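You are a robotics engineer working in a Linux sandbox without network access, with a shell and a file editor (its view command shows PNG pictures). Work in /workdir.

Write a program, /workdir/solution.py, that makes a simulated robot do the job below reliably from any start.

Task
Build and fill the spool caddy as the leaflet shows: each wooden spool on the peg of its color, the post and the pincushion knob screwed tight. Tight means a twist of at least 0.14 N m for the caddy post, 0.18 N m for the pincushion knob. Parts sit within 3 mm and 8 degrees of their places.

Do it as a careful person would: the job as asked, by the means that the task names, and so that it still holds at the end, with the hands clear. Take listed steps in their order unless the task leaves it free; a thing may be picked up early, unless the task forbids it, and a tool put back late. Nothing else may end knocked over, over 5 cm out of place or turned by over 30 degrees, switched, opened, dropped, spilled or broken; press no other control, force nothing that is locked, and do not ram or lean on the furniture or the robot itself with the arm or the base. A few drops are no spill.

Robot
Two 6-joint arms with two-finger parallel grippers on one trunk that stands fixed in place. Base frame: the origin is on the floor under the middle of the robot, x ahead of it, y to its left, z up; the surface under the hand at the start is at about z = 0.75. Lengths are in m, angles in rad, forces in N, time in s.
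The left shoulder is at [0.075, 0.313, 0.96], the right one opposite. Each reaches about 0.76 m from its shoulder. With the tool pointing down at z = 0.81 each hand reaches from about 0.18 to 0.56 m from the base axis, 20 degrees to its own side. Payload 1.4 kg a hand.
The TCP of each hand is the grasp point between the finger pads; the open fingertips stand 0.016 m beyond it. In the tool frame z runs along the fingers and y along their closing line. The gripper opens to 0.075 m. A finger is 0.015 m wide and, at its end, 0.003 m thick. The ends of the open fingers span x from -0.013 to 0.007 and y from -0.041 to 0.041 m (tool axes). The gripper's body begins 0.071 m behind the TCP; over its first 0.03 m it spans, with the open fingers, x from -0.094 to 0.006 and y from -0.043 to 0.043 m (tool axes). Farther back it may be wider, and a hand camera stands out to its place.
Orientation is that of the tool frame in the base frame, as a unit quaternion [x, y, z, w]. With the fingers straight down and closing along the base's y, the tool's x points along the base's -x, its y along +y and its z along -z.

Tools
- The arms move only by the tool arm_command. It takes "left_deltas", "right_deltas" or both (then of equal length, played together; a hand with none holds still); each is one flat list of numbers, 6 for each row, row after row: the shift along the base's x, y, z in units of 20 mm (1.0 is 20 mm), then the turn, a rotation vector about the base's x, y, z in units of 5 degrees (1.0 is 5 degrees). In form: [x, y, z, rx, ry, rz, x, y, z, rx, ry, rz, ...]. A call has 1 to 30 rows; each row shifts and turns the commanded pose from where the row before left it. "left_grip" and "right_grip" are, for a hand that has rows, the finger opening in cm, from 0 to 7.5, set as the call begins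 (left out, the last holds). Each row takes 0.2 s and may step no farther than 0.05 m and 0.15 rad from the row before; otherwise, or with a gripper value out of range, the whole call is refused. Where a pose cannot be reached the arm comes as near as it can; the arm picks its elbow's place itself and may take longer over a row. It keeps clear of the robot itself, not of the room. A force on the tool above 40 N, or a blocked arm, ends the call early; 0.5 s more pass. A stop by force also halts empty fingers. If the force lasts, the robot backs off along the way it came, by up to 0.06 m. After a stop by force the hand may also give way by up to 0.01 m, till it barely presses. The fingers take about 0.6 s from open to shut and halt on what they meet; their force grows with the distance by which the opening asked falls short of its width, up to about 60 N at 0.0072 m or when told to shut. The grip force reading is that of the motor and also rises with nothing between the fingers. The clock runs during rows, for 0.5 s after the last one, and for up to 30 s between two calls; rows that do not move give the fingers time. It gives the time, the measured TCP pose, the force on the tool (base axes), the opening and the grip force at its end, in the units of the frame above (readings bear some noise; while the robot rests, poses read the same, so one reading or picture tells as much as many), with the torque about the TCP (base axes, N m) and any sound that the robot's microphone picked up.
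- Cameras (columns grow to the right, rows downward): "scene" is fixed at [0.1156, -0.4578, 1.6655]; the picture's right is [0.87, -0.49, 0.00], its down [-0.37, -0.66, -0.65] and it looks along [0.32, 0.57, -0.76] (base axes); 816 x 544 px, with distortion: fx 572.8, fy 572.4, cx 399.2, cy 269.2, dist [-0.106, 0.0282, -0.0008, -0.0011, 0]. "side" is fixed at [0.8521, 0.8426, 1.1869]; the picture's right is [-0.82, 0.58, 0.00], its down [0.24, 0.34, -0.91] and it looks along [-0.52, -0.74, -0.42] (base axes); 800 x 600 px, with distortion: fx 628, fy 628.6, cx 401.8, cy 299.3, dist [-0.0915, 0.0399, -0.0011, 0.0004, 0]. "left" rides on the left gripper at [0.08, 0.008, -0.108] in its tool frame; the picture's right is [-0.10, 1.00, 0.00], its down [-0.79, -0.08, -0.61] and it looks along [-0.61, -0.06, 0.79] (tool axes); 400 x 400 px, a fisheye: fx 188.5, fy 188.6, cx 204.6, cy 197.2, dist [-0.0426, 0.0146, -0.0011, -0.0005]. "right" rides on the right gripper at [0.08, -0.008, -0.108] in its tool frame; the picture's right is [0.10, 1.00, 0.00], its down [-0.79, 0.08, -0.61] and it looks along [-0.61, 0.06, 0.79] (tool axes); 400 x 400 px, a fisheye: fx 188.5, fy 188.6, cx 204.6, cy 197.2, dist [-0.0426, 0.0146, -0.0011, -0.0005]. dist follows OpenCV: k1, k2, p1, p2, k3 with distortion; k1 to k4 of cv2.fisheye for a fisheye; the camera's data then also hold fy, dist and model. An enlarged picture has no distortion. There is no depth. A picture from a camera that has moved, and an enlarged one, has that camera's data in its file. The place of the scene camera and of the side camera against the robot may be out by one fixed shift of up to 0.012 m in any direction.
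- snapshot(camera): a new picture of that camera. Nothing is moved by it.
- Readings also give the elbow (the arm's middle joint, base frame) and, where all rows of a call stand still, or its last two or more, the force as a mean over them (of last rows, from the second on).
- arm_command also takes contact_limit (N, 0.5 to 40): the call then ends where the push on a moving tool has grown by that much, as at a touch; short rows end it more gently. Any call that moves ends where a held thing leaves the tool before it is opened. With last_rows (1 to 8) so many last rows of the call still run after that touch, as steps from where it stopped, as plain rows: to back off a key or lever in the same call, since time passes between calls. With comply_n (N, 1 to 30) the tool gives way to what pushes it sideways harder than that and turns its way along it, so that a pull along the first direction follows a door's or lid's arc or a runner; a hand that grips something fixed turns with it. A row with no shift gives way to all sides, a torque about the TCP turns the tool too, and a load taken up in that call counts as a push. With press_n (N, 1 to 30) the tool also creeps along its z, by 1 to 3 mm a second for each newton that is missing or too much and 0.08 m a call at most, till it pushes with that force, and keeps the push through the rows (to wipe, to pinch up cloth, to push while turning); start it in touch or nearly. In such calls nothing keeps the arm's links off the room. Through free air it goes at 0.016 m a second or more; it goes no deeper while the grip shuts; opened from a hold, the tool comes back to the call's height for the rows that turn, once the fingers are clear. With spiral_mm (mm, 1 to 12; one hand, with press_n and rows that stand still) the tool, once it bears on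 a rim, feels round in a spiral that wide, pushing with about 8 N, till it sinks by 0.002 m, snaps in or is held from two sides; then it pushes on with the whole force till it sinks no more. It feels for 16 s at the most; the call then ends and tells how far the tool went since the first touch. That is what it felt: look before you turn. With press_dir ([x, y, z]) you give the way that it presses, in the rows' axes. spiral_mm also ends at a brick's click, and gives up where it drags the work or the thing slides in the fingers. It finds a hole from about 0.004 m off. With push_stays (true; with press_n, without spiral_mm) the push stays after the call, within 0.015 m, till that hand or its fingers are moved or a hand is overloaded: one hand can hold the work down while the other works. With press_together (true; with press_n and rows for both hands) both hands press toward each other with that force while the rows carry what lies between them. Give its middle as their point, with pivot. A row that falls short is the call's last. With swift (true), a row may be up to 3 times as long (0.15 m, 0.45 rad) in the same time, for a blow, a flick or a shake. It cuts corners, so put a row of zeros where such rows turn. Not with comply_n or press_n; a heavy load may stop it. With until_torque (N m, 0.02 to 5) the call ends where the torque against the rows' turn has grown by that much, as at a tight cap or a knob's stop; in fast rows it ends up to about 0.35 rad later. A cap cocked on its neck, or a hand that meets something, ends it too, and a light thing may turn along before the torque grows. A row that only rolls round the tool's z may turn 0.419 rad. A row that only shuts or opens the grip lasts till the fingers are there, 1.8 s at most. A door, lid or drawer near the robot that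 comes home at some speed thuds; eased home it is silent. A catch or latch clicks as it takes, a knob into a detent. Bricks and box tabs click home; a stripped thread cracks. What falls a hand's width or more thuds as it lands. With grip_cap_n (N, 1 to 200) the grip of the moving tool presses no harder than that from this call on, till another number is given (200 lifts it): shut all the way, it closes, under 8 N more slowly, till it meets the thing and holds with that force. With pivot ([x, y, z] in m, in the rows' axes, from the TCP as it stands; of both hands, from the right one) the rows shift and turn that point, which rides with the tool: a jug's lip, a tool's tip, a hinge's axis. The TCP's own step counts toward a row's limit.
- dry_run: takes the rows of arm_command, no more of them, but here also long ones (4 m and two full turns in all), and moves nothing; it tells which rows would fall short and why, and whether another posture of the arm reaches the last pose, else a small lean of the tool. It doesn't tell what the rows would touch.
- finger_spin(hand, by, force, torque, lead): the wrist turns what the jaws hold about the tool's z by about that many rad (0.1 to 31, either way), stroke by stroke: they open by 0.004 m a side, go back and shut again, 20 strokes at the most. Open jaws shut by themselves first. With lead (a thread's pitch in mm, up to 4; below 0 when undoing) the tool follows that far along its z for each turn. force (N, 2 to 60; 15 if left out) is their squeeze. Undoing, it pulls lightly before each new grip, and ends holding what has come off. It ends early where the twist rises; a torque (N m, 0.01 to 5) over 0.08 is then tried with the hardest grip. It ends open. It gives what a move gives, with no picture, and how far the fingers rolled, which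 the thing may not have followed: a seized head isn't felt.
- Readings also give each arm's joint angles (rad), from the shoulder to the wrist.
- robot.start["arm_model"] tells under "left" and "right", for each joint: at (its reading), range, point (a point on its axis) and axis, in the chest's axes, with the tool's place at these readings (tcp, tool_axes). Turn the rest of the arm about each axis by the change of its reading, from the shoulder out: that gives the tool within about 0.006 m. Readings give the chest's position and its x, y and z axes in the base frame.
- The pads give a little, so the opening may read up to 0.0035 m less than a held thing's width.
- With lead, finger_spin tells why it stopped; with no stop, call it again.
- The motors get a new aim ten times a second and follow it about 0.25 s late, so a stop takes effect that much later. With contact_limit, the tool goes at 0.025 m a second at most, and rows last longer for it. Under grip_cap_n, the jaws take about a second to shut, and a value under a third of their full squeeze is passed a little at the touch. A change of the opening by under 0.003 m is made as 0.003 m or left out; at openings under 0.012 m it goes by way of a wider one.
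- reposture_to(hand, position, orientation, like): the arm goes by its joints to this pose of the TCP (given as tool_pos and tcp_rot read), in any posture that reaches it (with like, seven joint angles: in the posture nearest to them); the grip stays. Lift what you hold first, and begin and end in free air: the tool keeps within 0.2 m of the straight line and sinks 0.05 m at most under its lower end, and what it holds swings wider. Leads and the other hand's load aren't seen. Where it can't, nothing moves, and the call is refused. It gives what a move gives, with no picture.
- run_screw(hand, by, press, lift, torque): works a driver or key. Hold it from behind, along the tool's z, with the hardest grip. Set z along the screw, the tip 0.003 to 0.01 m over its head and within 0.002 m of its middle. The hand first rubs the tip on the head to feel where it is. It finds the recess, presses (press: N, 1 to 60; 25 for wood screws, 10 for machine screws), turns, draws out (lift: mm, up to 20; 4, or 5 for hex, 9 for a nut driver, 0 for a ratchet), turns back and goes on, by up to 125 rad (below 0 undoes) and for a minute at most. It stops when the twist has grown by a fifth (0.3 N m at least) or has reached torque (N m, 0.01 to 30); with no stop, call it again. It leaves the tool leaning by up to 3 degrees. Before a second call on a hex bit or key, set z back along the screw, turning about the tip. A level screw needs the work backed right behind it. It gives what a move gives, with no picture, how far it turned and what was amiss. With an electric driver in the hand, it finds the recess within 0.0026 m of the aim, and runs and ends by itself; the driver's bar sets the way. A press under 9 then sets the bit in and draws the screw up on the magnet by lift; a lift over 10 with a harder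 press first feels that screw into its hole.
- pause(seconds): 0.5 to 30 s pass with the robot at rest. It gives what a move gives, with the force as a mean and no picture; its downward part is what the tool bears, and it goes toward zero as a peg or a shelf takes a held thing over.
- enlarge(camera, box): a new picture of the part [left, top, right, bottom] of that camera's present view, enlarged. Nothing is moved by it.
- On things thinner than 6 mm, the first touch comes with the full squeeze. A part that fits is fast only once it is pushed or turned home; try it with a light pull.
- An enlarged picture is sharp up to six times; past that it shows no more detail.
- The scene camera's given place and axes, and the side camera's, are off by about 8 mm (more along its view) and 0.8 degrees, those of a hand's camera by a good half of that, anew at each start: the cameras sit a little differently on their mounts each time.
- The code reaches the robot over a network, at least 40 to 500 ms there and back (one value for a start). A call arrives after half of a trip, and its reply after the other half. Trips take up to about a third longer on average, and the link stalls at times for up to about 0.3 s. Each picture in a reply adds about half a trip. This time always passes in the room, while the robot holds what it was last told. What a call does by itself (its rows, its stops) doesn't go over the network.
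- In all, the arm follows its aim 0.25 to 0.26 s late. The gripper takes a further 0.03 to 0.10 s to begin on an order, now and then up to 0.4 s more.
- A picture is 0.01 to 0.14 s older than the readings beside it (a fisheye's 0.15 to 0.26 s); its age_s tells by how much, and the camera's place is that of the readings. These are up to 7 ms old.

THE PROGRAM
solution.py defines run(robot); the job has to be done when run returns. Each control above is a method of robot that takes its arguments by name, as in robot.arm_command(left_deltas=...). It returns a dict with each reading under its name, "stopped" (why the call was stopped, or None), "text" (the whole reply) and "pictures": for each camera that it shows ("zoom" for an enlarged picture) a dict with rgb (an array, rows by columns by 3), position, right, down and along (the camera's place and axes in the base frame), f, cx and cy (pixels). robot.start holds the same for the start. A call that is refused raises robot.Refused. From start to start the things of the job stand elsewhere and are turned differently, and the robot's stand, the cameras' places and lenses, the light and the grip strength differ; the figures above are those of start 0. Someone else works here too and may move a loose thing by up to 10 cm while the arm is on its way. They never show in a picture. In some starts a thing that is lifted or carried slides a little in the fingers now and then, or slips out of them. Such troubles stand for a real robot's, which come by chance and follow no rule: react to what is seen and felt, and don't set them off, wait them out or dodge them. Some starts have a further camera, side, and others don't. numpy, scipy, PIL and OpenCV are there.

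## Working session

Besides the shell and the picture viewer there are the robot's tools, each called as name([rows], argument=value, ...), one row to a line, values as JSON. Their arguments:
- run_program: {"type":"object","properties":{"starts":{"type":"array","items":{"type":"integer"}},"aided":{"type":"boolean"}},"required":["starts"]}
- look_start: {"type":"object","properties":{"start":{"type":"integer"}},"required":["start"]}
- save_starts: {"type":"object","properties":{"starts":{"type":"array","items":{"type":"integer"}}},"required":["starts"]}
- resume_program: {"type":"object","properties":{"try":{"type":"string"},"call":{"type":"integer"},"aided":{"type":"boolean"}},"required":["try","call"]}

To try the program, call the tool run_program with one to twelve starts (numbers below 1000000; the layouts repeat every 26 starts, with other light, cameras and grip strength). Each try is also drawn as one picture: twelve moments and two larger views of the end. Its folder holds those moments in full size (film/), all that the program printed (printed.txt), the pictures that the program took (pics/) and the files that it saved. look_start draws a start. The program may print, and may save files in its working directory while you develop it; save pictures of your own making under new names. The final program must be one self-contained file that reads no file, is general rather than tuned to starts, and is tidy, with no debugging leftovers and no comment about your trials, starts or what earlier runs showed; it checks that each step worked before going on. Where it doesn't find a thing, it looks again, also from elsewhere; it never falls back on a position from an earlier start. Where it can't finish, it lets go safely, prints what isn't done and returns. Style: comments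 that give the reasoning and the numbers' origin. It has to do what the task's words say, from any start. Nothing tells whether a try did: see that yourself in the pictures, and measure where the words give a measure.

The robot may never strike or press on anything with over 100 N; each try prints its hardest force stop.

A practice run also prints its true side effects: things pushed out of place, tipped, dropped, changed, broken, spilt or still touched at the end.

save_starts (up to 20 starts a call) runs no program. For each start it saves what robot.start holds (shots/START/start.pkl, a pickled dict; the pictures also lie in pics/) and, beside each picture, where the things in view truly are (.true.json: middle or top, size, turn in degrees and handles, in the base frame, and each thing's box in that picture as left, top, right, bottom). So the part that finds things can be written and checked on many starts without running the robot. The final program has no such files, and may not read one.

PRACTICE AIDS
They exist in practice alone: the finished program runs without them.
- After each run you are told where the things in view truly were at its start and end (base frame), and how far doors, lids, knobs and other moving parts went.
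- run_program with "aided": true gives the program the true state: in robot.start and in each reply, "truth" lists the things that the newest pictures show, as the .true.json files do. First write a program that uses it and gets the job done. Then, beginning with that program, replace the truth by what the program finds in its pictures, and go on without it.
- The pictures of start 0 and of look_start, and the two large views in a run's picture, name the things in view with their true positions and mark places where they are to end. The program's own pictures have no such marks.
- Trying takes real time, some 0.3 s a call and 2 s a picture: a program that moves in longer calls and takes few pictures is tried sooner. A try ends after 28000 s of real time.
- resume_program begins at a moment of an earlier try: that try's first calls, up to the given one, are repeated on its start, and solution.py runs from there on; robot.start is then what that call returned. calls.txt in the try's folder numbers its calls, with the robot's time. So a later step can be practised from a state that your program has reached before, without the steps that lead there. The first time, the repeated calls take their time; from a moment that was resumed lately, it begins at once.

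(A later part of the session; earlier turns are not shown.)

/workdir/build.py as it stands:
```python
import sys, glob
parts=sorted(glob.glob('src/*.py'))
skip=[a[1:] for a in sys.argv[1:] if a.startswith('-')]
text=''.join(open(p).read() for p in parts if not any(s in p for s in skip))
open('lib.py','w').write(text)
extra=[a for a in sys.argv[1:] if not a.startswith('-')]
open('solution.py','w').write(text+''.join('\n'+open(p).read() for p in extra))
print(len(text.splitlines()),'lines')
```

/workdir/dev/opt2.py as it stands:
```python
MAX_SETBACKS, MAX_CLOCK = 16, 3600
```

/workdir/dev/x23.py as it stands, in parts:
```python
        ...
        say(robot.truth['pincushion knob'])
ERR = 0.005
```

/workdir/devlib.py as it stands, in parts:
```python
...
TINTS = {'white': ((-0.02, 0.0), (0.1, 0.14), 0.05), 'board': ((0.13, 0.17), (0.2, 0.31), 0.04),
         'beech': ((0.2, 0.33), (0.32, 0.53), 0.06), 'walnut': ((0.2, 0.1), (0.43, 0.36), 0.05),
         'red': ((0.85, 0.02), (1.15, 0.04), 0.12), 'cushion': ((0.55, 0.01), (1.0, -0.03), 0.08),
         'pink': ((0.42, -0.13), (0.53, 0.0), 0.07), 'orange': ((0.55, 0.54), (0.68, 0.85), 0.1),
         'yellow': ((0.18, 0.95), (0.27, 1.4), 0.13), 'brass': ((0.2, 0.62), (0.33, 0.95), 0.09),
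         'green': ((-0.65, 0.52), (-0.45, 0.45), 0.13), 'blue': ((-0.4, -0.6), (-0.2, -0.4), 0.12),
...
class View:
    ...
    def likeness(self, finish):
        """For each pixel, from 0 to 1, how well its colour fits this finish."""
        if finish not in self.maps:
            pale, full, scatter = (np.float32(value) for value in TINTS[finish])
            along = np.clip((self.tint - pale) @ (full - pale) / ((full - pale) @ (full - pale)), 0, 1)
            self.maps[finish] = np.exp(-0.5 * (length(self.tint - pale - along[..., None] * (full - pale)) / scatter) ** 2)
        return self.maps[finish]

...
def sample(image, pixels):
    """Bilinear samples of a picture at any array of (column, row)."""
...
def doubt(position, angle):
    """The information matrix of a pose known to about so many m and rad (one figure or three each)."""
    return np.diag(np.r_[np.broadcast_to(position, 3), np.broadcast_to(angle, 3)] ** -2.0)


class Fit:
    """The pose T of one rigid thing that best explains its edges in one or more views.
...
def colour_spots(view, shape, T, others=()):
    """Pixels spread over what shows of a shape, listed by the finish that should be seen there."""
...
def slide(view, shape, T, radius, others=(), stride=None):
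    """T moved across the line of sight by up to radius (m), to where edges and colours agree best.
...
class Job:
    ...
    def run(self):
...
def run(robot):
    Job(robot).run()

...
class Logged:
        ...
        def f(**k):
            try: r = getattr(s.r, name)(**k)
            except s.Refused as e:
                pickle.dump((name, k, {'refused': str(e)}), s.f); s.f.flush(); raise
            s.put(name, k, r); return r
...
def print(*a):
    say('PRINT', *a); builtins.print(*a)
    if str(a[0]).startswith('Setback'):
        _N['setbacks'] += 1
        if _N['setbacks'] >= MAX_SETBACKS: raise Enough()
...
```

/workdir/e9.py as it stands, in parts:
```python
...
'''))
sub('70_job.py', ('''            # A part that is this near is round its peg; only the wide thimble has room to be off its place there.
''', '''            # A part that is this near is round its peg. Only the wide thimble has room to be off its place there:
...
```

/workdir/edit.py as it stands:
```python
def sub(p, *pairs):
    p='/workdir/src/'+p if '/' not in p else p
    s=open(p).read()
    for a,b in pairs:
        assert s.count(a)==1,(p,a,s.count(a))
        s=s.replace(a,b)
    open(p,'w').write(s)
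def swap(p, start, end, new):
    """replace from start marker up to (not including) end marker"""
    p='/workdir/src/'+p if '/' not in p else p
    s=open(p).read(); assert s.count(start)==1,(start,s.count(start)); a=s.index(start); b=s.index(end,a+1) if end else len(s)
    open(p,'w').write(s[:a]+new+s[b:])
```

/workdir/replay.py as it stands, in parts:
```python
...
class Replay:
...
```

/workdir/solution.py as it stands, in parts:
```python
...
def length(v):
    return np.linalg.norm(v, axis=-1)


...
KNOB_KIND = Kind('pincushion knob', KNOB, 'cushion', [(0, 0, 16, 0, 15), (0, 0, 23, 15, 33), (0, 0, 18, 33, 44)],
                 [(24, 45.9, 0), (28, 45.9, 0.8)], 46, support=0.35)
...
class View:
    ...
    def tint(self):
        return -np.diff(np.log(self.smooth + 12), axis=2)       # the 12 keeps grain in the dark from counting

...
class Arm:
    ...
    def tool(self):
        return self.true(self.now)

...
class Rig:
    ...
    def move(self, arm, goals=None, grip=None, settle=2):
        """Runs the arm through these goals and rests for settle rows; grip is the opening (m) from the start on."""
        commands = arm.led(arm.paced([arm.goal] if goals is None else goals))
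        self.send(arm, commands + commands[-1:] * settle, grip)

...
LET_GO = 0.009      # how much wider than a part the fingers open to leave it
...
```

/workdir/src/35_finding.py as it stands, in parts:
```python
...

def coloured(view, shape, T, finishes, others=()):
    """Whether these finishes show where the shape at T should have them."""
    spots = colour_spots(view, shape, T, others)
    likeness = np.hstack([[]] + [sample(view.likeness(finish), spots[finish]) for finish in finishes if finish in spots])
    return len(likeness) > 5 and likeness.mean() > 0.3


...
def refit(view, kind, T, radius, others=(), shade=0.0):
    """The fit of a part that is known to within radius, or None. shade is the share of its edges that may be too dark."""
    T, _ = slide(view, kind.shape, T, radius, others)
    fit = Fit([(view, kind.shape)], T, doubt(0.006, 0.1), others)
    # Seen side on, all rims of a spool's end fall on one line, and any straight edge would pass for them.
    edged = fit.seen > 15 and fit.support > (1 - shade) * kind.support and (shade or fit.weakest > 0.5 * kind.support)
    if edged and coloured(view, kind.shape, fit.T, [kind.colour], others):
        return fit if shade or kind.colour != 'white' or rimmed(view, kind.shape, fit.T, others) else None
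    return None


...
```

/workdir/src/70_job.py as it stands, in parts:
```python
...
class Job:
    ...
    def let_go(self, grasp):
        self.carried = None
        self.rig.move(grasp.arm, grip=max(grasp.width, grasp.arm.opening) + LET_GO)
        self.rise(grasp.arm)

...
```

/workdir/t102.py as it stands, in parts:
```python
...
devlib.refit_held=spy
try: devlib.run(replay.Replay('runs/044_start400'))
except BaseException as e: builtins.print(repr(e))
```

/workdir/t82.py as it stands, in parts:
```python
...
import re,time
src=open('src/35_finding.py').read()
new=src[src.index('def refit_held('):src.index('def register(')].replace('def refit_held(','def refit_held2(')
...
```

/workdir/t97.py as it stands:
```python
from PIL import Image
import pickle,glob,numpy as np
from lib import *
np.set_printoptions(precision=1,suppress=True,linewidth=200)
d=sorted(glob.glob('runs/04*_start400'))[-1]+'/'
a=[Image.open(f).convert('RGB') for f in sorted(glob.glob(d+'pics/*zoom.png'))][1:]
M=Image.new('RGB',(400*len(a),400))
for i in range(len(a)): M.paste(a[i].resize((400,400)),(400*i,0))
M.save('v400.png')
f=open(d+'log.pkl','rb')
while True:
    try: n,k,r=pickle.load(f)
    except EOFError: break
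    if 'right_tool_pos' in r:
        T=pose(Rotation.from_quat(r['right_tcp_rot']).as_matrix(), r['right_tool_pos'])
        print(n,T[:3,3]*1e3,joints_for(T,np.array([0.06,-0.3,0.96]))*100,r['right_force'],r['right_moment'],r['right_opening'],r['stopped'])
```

View /workdir/v400.png

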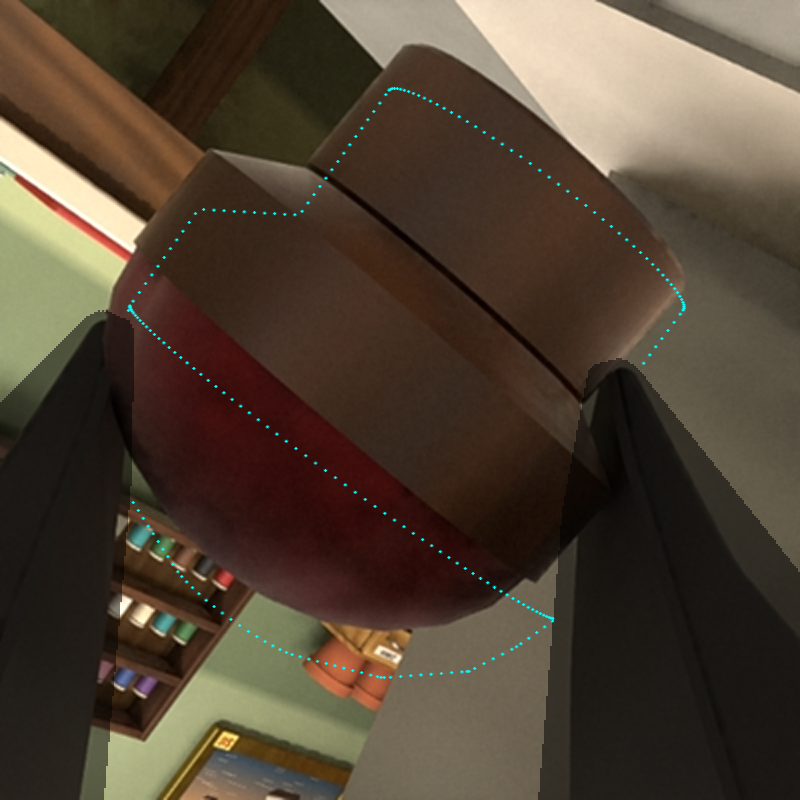

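```bash
cd /workdir && sed -n 1,24p src/30_vision.py; grep -n "^def colour_spots" -A16 src/*.py; cat > t103.py <<'E'
import devlib, replay, builtins
from devlib import *
def spy(view,kind,T,tool,others=()):
    G,_=slide(view,kind.shape,T,0.005,others); f=Fit([(view,kind.shape)],G,doubt(0.006,0.1),others)
    sp=colour_spots(view,kind.shape,f.T,others)
    for k in sp:
        builtins.print(k,len(sp[k]),'like',sample(view.likeness(k),sp[k]).mean() if k in TINTS else '', np.percentile(sample(view.tint,sp[k]),[10,25,50,75,90],axis=0).T,np.median(sample(view.smooth,sp[k]),axis=0))
devlib.refit_held=spy
try: devlib.run(replay.Replay('runs/044_start400'))
except BaseException as e: builtins.print(repr(e))
E
python3 t103.py 2>&1 | tail -9
```

```text
# ---------------------------------------------------------------------------------------------
# Measuring in pictures: a shape's edges are projected and pulled onto the edges in the picture.
# ---------------------------------------------------------------------------------------------

# Colours as log(red / green) and log(green / blue), which light and shade hardly change. Each finish
# lies near a line from its glossy or pale look to its full one: (one end, other end, scatter).
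TINTS = {'white': ((-0.02, 0.0), (0.1, 0.14), 0.05), 'board': ((0.13, 0.17), (0.2, 0.31), 0.04),
         'beech': ((0.2, 0.33), (0.32, 0.53), 0.06), 'walnut': ((0.2, 0.1), (0.43, 0.36), 0.05),
         'red': ((0.85, 0.02), (1.15, 0.04), 0.12), 'cushion': ((0.55, 0.01), (1.0, -0.03), 0.08),
         'pink': ((0.42, -0.13), (0.53, 0.0), 0.07), 'orange': ((0.55, 0.54), (0.68, 0.85), 0.1),
         'yellow': ((0.18, 0.95), (0.27, 1.4), 0.13), 'brass': ((0.2, 0.62), (0.33, 0.95), 0.09),
         'green': ((-0.65, 0.52), (-0.45, 0.45), 0.13), 'blue': ((-0.4, -0.6), (-0.2, -0.4), 0.12),
         'purple': ((0.32, -0.58), (0.37, -0.4), 0.11)}


class View:
    """An enlarged (undistorted) picture and the pose T of the camera that took it."""

    def __init__(self, picture, T):
        self.rgb, self.f, self.T = picture['rgb'], picture['f'], T
        self.centre = np.array([picture['cx'], picture['cy']])
        self.size = np.array(self.rgb.shape[1::-1])
        self.smooth = cv2.GaussianBlur(self.rgb.astype(np.float32), (0, 0), 0.7)
src/30_vision.py:166:def colour_spots(view, shape, T, others=()):
src/30_vision.py-167-    """Pixels spread over what shows of a shape, listed by the finish that should be seen there."""
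src/30_vision.py-168-    outline = view.project(carry(T, shape.rims))
src/30_vision.py-169-    pixels = np.stack(grid(*np.linspace(outline.min(0), outline.max(0), 18)[1:-1].T), -1)
src/30_vision.py-170-    rays = view.rays(pixels)
src/30_vision.py-171-    depth, face = shape.cast((view.eye - T[:3, 3]) @ T[:3, :3], rays @ T[:3, :3])
src/30_vision.py-172-    seen = (face >= 0) & view.shows(pixels)
src/30_vision.py-173-    seen[seen] = ~in_front(view.eye, view.eye + rays[seen] * depth[seen, None], others)
src/30_vision.py-174-    finish = np.where(seen, shape.finish[face], '')
src/30_vision.py-175-    return {name: pixels[finish == name] for name in TINTS if name in finish}
src/30_vision.py-176-
src/30_vision.py-177-
src/30_vision.py-178-def slide(view, shape, T, radius, others=(), stride=None):
src/30_vision.py-179-    """T moved across the line of sight by up to radius (m), to where edges and colours agree best.
src/30_vision.py-180-
src/30_vision.py-181-    Also gives that agreement, from 0 to 1. stride is the search's step in pixels.
src/30_vision.py-182-    """
[6] tiltY -31.03 [ 1.3   0.75 24.  ]
[10]   hover [-4.01  1.95  0.  ] [ 754 -160  772] t0 ok sunk 5.0
[11]   down err [1.78 0.23 1.83] F [1.3 0.5 2.6]
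walnut 127 like 0.75679976 [[0.25 0.27 0.3  0.32 0.37]
 [0.2  0.23 0.26 0.29 0.33]] [63.65 43.56 31.46]
cushion 58 like 0.294879 [[0.39 0.52 0.72 0.94 1.  ]
 [0.07 0.08 0.1  0.12 0.15]] [55.02 16.44 14.36]
[15] {'name': 'pincushion knob', 'centre': [0.746, -0.176, 0.814], 'size': [0.046, 0.046, 0.045], 'yaw': 63.0, 'tilt': 4, 'foot_top_z': [0.79, 0.838]}
Trouble('the pincushion knob is not to be seen in the hand')
```

```bash
cd /workdir && PYTHONPATH=. python3 - <<'E'
from edit import *
sub('35_finding.py',
("def coloured(view, shape, T, finishes, others=()):","def coloured(view, shape, T, finishes, others=(), least=0.3):"),
("likeness.mean() > 0.3\n","likeness.mean() > least\n"),
("""    if edged and coloured(view, kind.shape, fit.T, [kind.colour], others):
""","""    # In the shade the knob's dark cushion shows only half of its tint.
    if edged and coloured(view, kind.shape, fit.T, [kind.colour], others, 0.15 if shade and kind is KNOB_KIND else 0.3):
"""))
E
python3 build.py dev/log.py dev/trace.py dev/opt2.py dev/x23.py; sed -i 's/^ERR = 0.005/ERR = 0.009/' solution.py
```

```text
2500 lines
```

resume_program(try="039_start400", call=593, aided=true)

```text
start 400: the program ran to its end; ended at 1032 s after 19 calls; force stops 0; side effects: none; picture: runs/045_start400/film.png
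truly, at the start (base frame, m): caddy base middle [0.544, 0.101, 0.775], turned -98.0 degrees; green wooden spool middle [0.515, 0.408, 0.779], turned -172.0 degrees; white wooden spool middle [0.47, 0.315, 0.779], turned 180.0 degrees; red wooden spool middle [0.317, 0.155, 0.77], turned -33.0 degrees; purple wooden spool middle [0.446, 0.373, 0.779], turned -63.0 degrees; yellow wooden spool middle [0.53, 0.315, 0.779], turned 180.0 degrees; blue wooden spool middle [0.572, 0.45, 0.77], turned 71.0 degrees; orange wooden spool middle [0.298, 0.418, 0.77], turned 97.0 degrees; upper caddy tier middle [0.498, -0.105, 0.769], turned -90.0 degrees; pink-wound steel bobbin middle [0.465, -0.205, 0.765], turned 180.0 degrees; pink-wound steel bobbin middle [0.515, -0.205, 0.765], turned 180.0 degrees; pink-wound steel bobbin middle [0.323, 0.015, 0.756], turned 67.0 degrees; brass thimble middle [0.63, -0.332, 0.761], turned 3.0 degrees; caddy post middle [0.303, 0.216, 0.764], turned -43.0 degrees; pincushion knob middle [0.745, -0.172, 0.772], turned 64.0 degrees; spool board middle [0.53, 0.315, 0.754], turned -90.0 degrees
truly, at the end (base frame, m): caddy base middle [0.534, 0.102, 0.775], turned 137.0 degrees; green wooden spool middle [0.473, 0.078, 0.79], turned 148.0 degrees; white wooden spool middle [0.6, 0.096, 0.79], turned 157.0 degrees; red wooden spool middle [0.579, 0.15, 0.79], turned 26.0 degrees; purple wooden spool middle [0.571, 0.046, 0.79], turned -45.0 degrees; yellow wooden spool middle [0.477, 0.135, 0.79], turned 158.0 degrees; blue wooden spool middle [0.514, 0.038, 0.79], turned 28.0 degrees; orange wooden spool middle [0.525, 0.167, 0.79], turned 93.0 degrees; upper caddy tier middle [0.534, 0.102, 0.861], turned -43.0 degrees; pink-wound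 steel bobbin middle [0.465, -0.205, 0.765], turned 180.0 degrees; pink-wound steel bobbin middle [0.515, -0.205, 0.765], turned 180.0 degrees; pink-wound steel bobbin middle [0.323, 0.015, 0.756], turned 67.0 degrees; brass thimble middle [0.63, -0.332, 0.761], turned 3.0 degrees; caddy post middle [0.534, 0.102, 0.825], turned 72.0 degrees; pincushion knob middle [0.434, -0.008, 0.772], turned 77.0 degrees; bobbin board middle [0.54, -0.145, 0.758], turned -90.0 degrees
```

```bash
cd /workdir && python3 build.py; d=$(ls -d runs/04*_start400 | tail -1); echo $d; cut -c1-260 $d/say.txt | head -24; python3 t97.py | tail -8; diff runs/039_start400/solution.py solution.py
```

```text
2500 lines
runs/045_start400
[5 981] offset [ 0.    0.    0.   -0.09  0.03  0.06] shift [-17.6    3.44  -0.84] 0.00
[6 984] plan knob [ 758 -162  772] t0 right cost 3.36 stage [ 0.44 -0.  ] t0 pitch 59 open 70 q [ 0.15  1.42 -0.89  0.03  0.31 -0.84] cpu 16.42
[6 984] tiltY -31.03 [ 1.3   0.75 24.  ]
[10 1011]   hover [-4.27  1.14  0.  ] [ 754 -160  772] t0 ok sunk 8.8
[11 1014]   down err [ 2.19 -0.26  0.98] F [0.8 1.3 3.3]
[14 1017]   held [2.84 1.61 3.02] swing 5.3 open 42.8/36.9 sup 0.52
[14 1017] {'name': 'pincushion knob', 'centre': [0.746, -0.176, 0.814], 'size': [0.046, 0.046, 0.045], 'yaw': 63.0, 'tilt': 5, 'foot_top_z': [0.789, 0.838]}
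[16 1025]   held [-0.04  0.21 -0.15] swing 0.0 open 42.8/36.9 sup 0.57
[17 1028]   down err [-1.67 -0.48 -2.9 ] F [-0.5  1.4  3.4]
[20 1031] {'name': 'pincushion knob', 'centre': [0.434, -0.008, 0.772], 'size': [0.046, 0.046, 0.045], 'yaw': 77.0, 'tilt': 0, 'foot_top_z': [0.75, 0.795]}
[20 1031] real time 58.79
arm_command [ 762.9 -177.7  816.9] [ 14.6 133.2 -88.5  11.4  30.8 -84.7] [0.3, -0.3, 3.7] [0.02, 0.14, -0.04] 0.0706 None
arm_command [ 759.  -177.6  764.4] [ 14.7 141.9 -84.9  -1.   30.6 -84.4] [0.8, 1.3, 3.3] [-0.04, 0.17, -0.07] 0.0706 None
arm_command [ 759.3 -177.5  764.2] [ 14.7 142.  -84.8  -1.4  30.6 -84.6] [-1.1, 0.1, 3.2] [-0.03, 0.11, -0.09] 0.0428 None
arm_command [ 754.9 -178.3  806.2] [ 14.7 130.1 -78.7   6.   30.6 -84.9] [11.6, 1.8, -3.8] [0.04, -0.08, -0.1] 0.0428 None
arm_command [444.  -18.6 802.4] [ 72.4  62.4  74.1 -85.6  -8.5 -72.8] [-0.3, 2.3, 3.4] [-0.07, 0.11, -0.11] 0.0428 None
arm_command [442.6 -19.6 769.7] [ 72.3  74.9  73.1 -96.8  -8.3 -72.7] [-0.5, 1.4, 3.4] [-0.05, 0.08, -0.08] 0.0428 None
arm_command [443.5 -19.2 770.9] [ 72.2  75.   73.2 -97.6  -7.9 -73.3] [0.3, 1.8, 3.5] [-0.06, 0.14, -0.04] 0.0547 None
arm_command [445.6 -17.7 819.6] [ 72.1  56.4  74.  -80.1  -7.8 -73.5] [4.0, 4.3, -5.1] [0.11, -0.05, -0.08] 0.0547 None
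686c686
< def coloured(view, shape, T, finishes, others=()):
---
> def coloured(view, shape, T, finishes, others=(), least=0.3):
690c690
<     return len(likeness) > 5 and likeness.mean() > 0.3
---
>     return len(likeness) > 5 and likeness.mean() > least
706c706,707
<     if edged and coloured(view, kind.shape, fit.T, [kind.colour], others):
---
>     # In the shade the knob's dark cushion shows only half of its tint.
>     if edged and coloured(view, kind.shape, fit.T, [kind.colour], others, 0.15 if shade and kind is KNOB_KIND else 0.3):
1520,1522c1521,1527
<             makeshifts = list(product([0, 0.18], [0, 0.15]))[:4 if 0.67 < length(inward) < REACH else 1]
<             for (tools, gripped, widths, liking, girth), (high, short) in product(ways_to_take(part.kind, T), makeshifts):
<                 tools = pose(position=part.kind.girth * MM * (high * UP + short * unit(inward))) @ tools
---
>             makeshifts = list(product([0, 0.18], [0, 0.15], [0]))[:4 if 0.67 < length(inward) < REACH else 1]
>             if len(makeshifts) > 1 and self.slack and part.kind is KNOB_KIND:
>                 # The knob's dome gives a poor hold. But being round, it can also be held with one finger high and one low.
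>                 # That roll swings the camera up from under the hand; at 35 degrees the lower fingertip still clears the table.
>                 makeshifts += [(0, 0, -35 * DEG), (0, 0, 35 * DEG)]
>             for (tools, gripped, widths, liking, girth), (high, short, roll) in product(ways_to_take(part.kind, T), makeshifts):
>                 tools = pose(position=part.kind.girth * MM * (high * UP + short * unit(inward))) @ tools @ turn(2, roll)
1524c1529
<                 costs = self.strain(arm, tools) + liking + 8 * high + 20 * short + self.whim * self.dice.random(len(tools))
---
>                 costs = self.strain(arm, tools) + liking + 8 * high + 20 * short + 2 * abs(roll) + self.whim * self.dice.random(len(tools))
1539c1544
<                     opening = min(girth + room, WIDEST)
---
>                     opening = min(girth / np.cos(roll) + room, WIDEST)
```

View /workdir/v400.png

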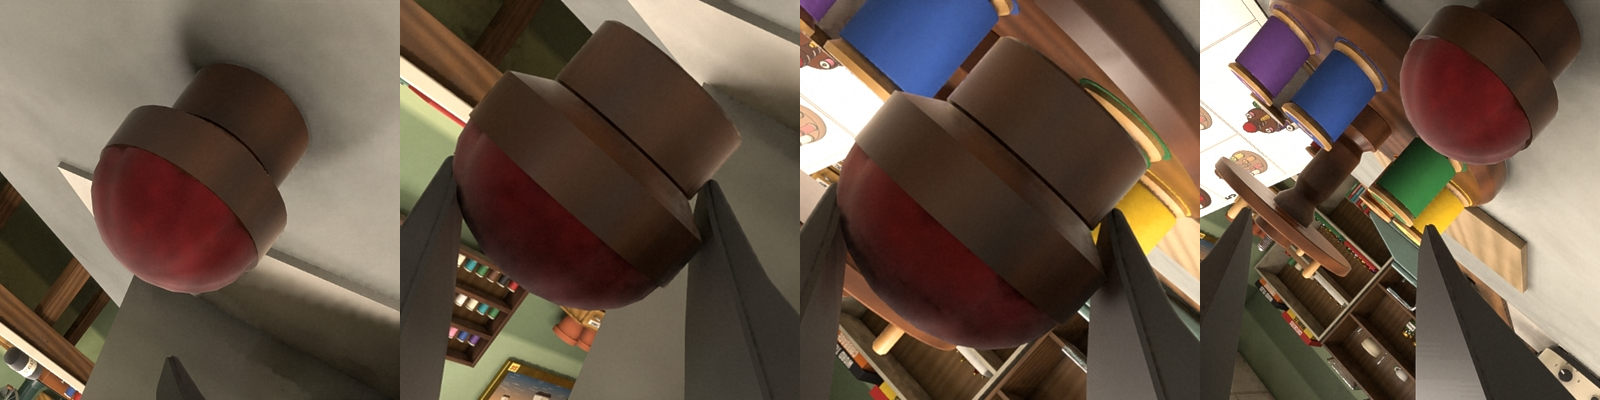

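```bash
cd /workdir && PYTHONPATH=. python3 - <<'E'
from edit import *
sub('70_job.py',
("""        self.rig.move(grasp.arm, grip=max(grasp.width, grasp.arm.opening) + LET_GO)
""","""        # A rolled hand opens wider, so that its lower finger comes out from under the part.
        self.rig.move(grasp.arm, grip=max(grasp.width, grasp.arm.opening) / length(grasp.arm.tool[:2, 1]) + LET_GO)
"""))
E
python3 build.py; cp -r src bak/src_c19; python3 -m pyflakes solution.py 2>&1 | head; for r in 034 036 037 039; do echo $r; for d in runs/${r}_*; do echo -n "$(stat -c %y $d/solution.py | cut -c12-16)>$(stat -c %y $d/film.png | cut -c12-16)($(wc -l < $d/calls.txt)) "; done; echo; done; (timeout 100 python3 fake.py 1 2>&1 | tail -3)
```

```text
2501 lines
python3.13: No module named pyflakes
034
16:07>00:00(957) 16:07>00:00(916) 16:09>00:00(876) 16:06>00:00(834) 16:08>00:00(834) 16:09>00:00(809) 16:06>00:00(1481) 16:06>00:00(867) 16:07>00:00(926) 16:09>00:00(795) 16:07>00:00(914) 16:06>00:00(807) 
036
17:45>00:00(802) 17:46>00:00(965) 17:45>00:00(1216) 17:46>00:00(909) 17:44>00:00(824) 17:44>00:00(1034) 17:45>00:00(781) 17:44>00:00(858) 17:45>00:00(930) 17:44>00:00(821) 17:46>00:00(874) 17:46>00:00(806) 
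037
18:57>00:00(832) 18:58>00:00(890) 18:57>00:00(847) 18:58>00:00(829) 18:57>00:00(885) 18:58>00:00(1012) 18:58>00:00(848) 18:57>00:00(867) 18:59>00:00(910) 18:59>00:00(960) 18:59>00:00(1199) 18:59>00:00(810) 
039
21:00>00:00(1529) 21:00>00:00(818) 21:02>00:00(909) 21:00>00:00(824) 21:00>00:00(893) 21:01>00:00(852) 21:01>00:00(845) 21:01>00:00(812) 21:02>00:00(853) 21:02>00:00(945) 21:01>00:00(858) 21:02>00:00(852) 
The caddy is built and filled.
1 clock 630 calls 248 cpu 35
```

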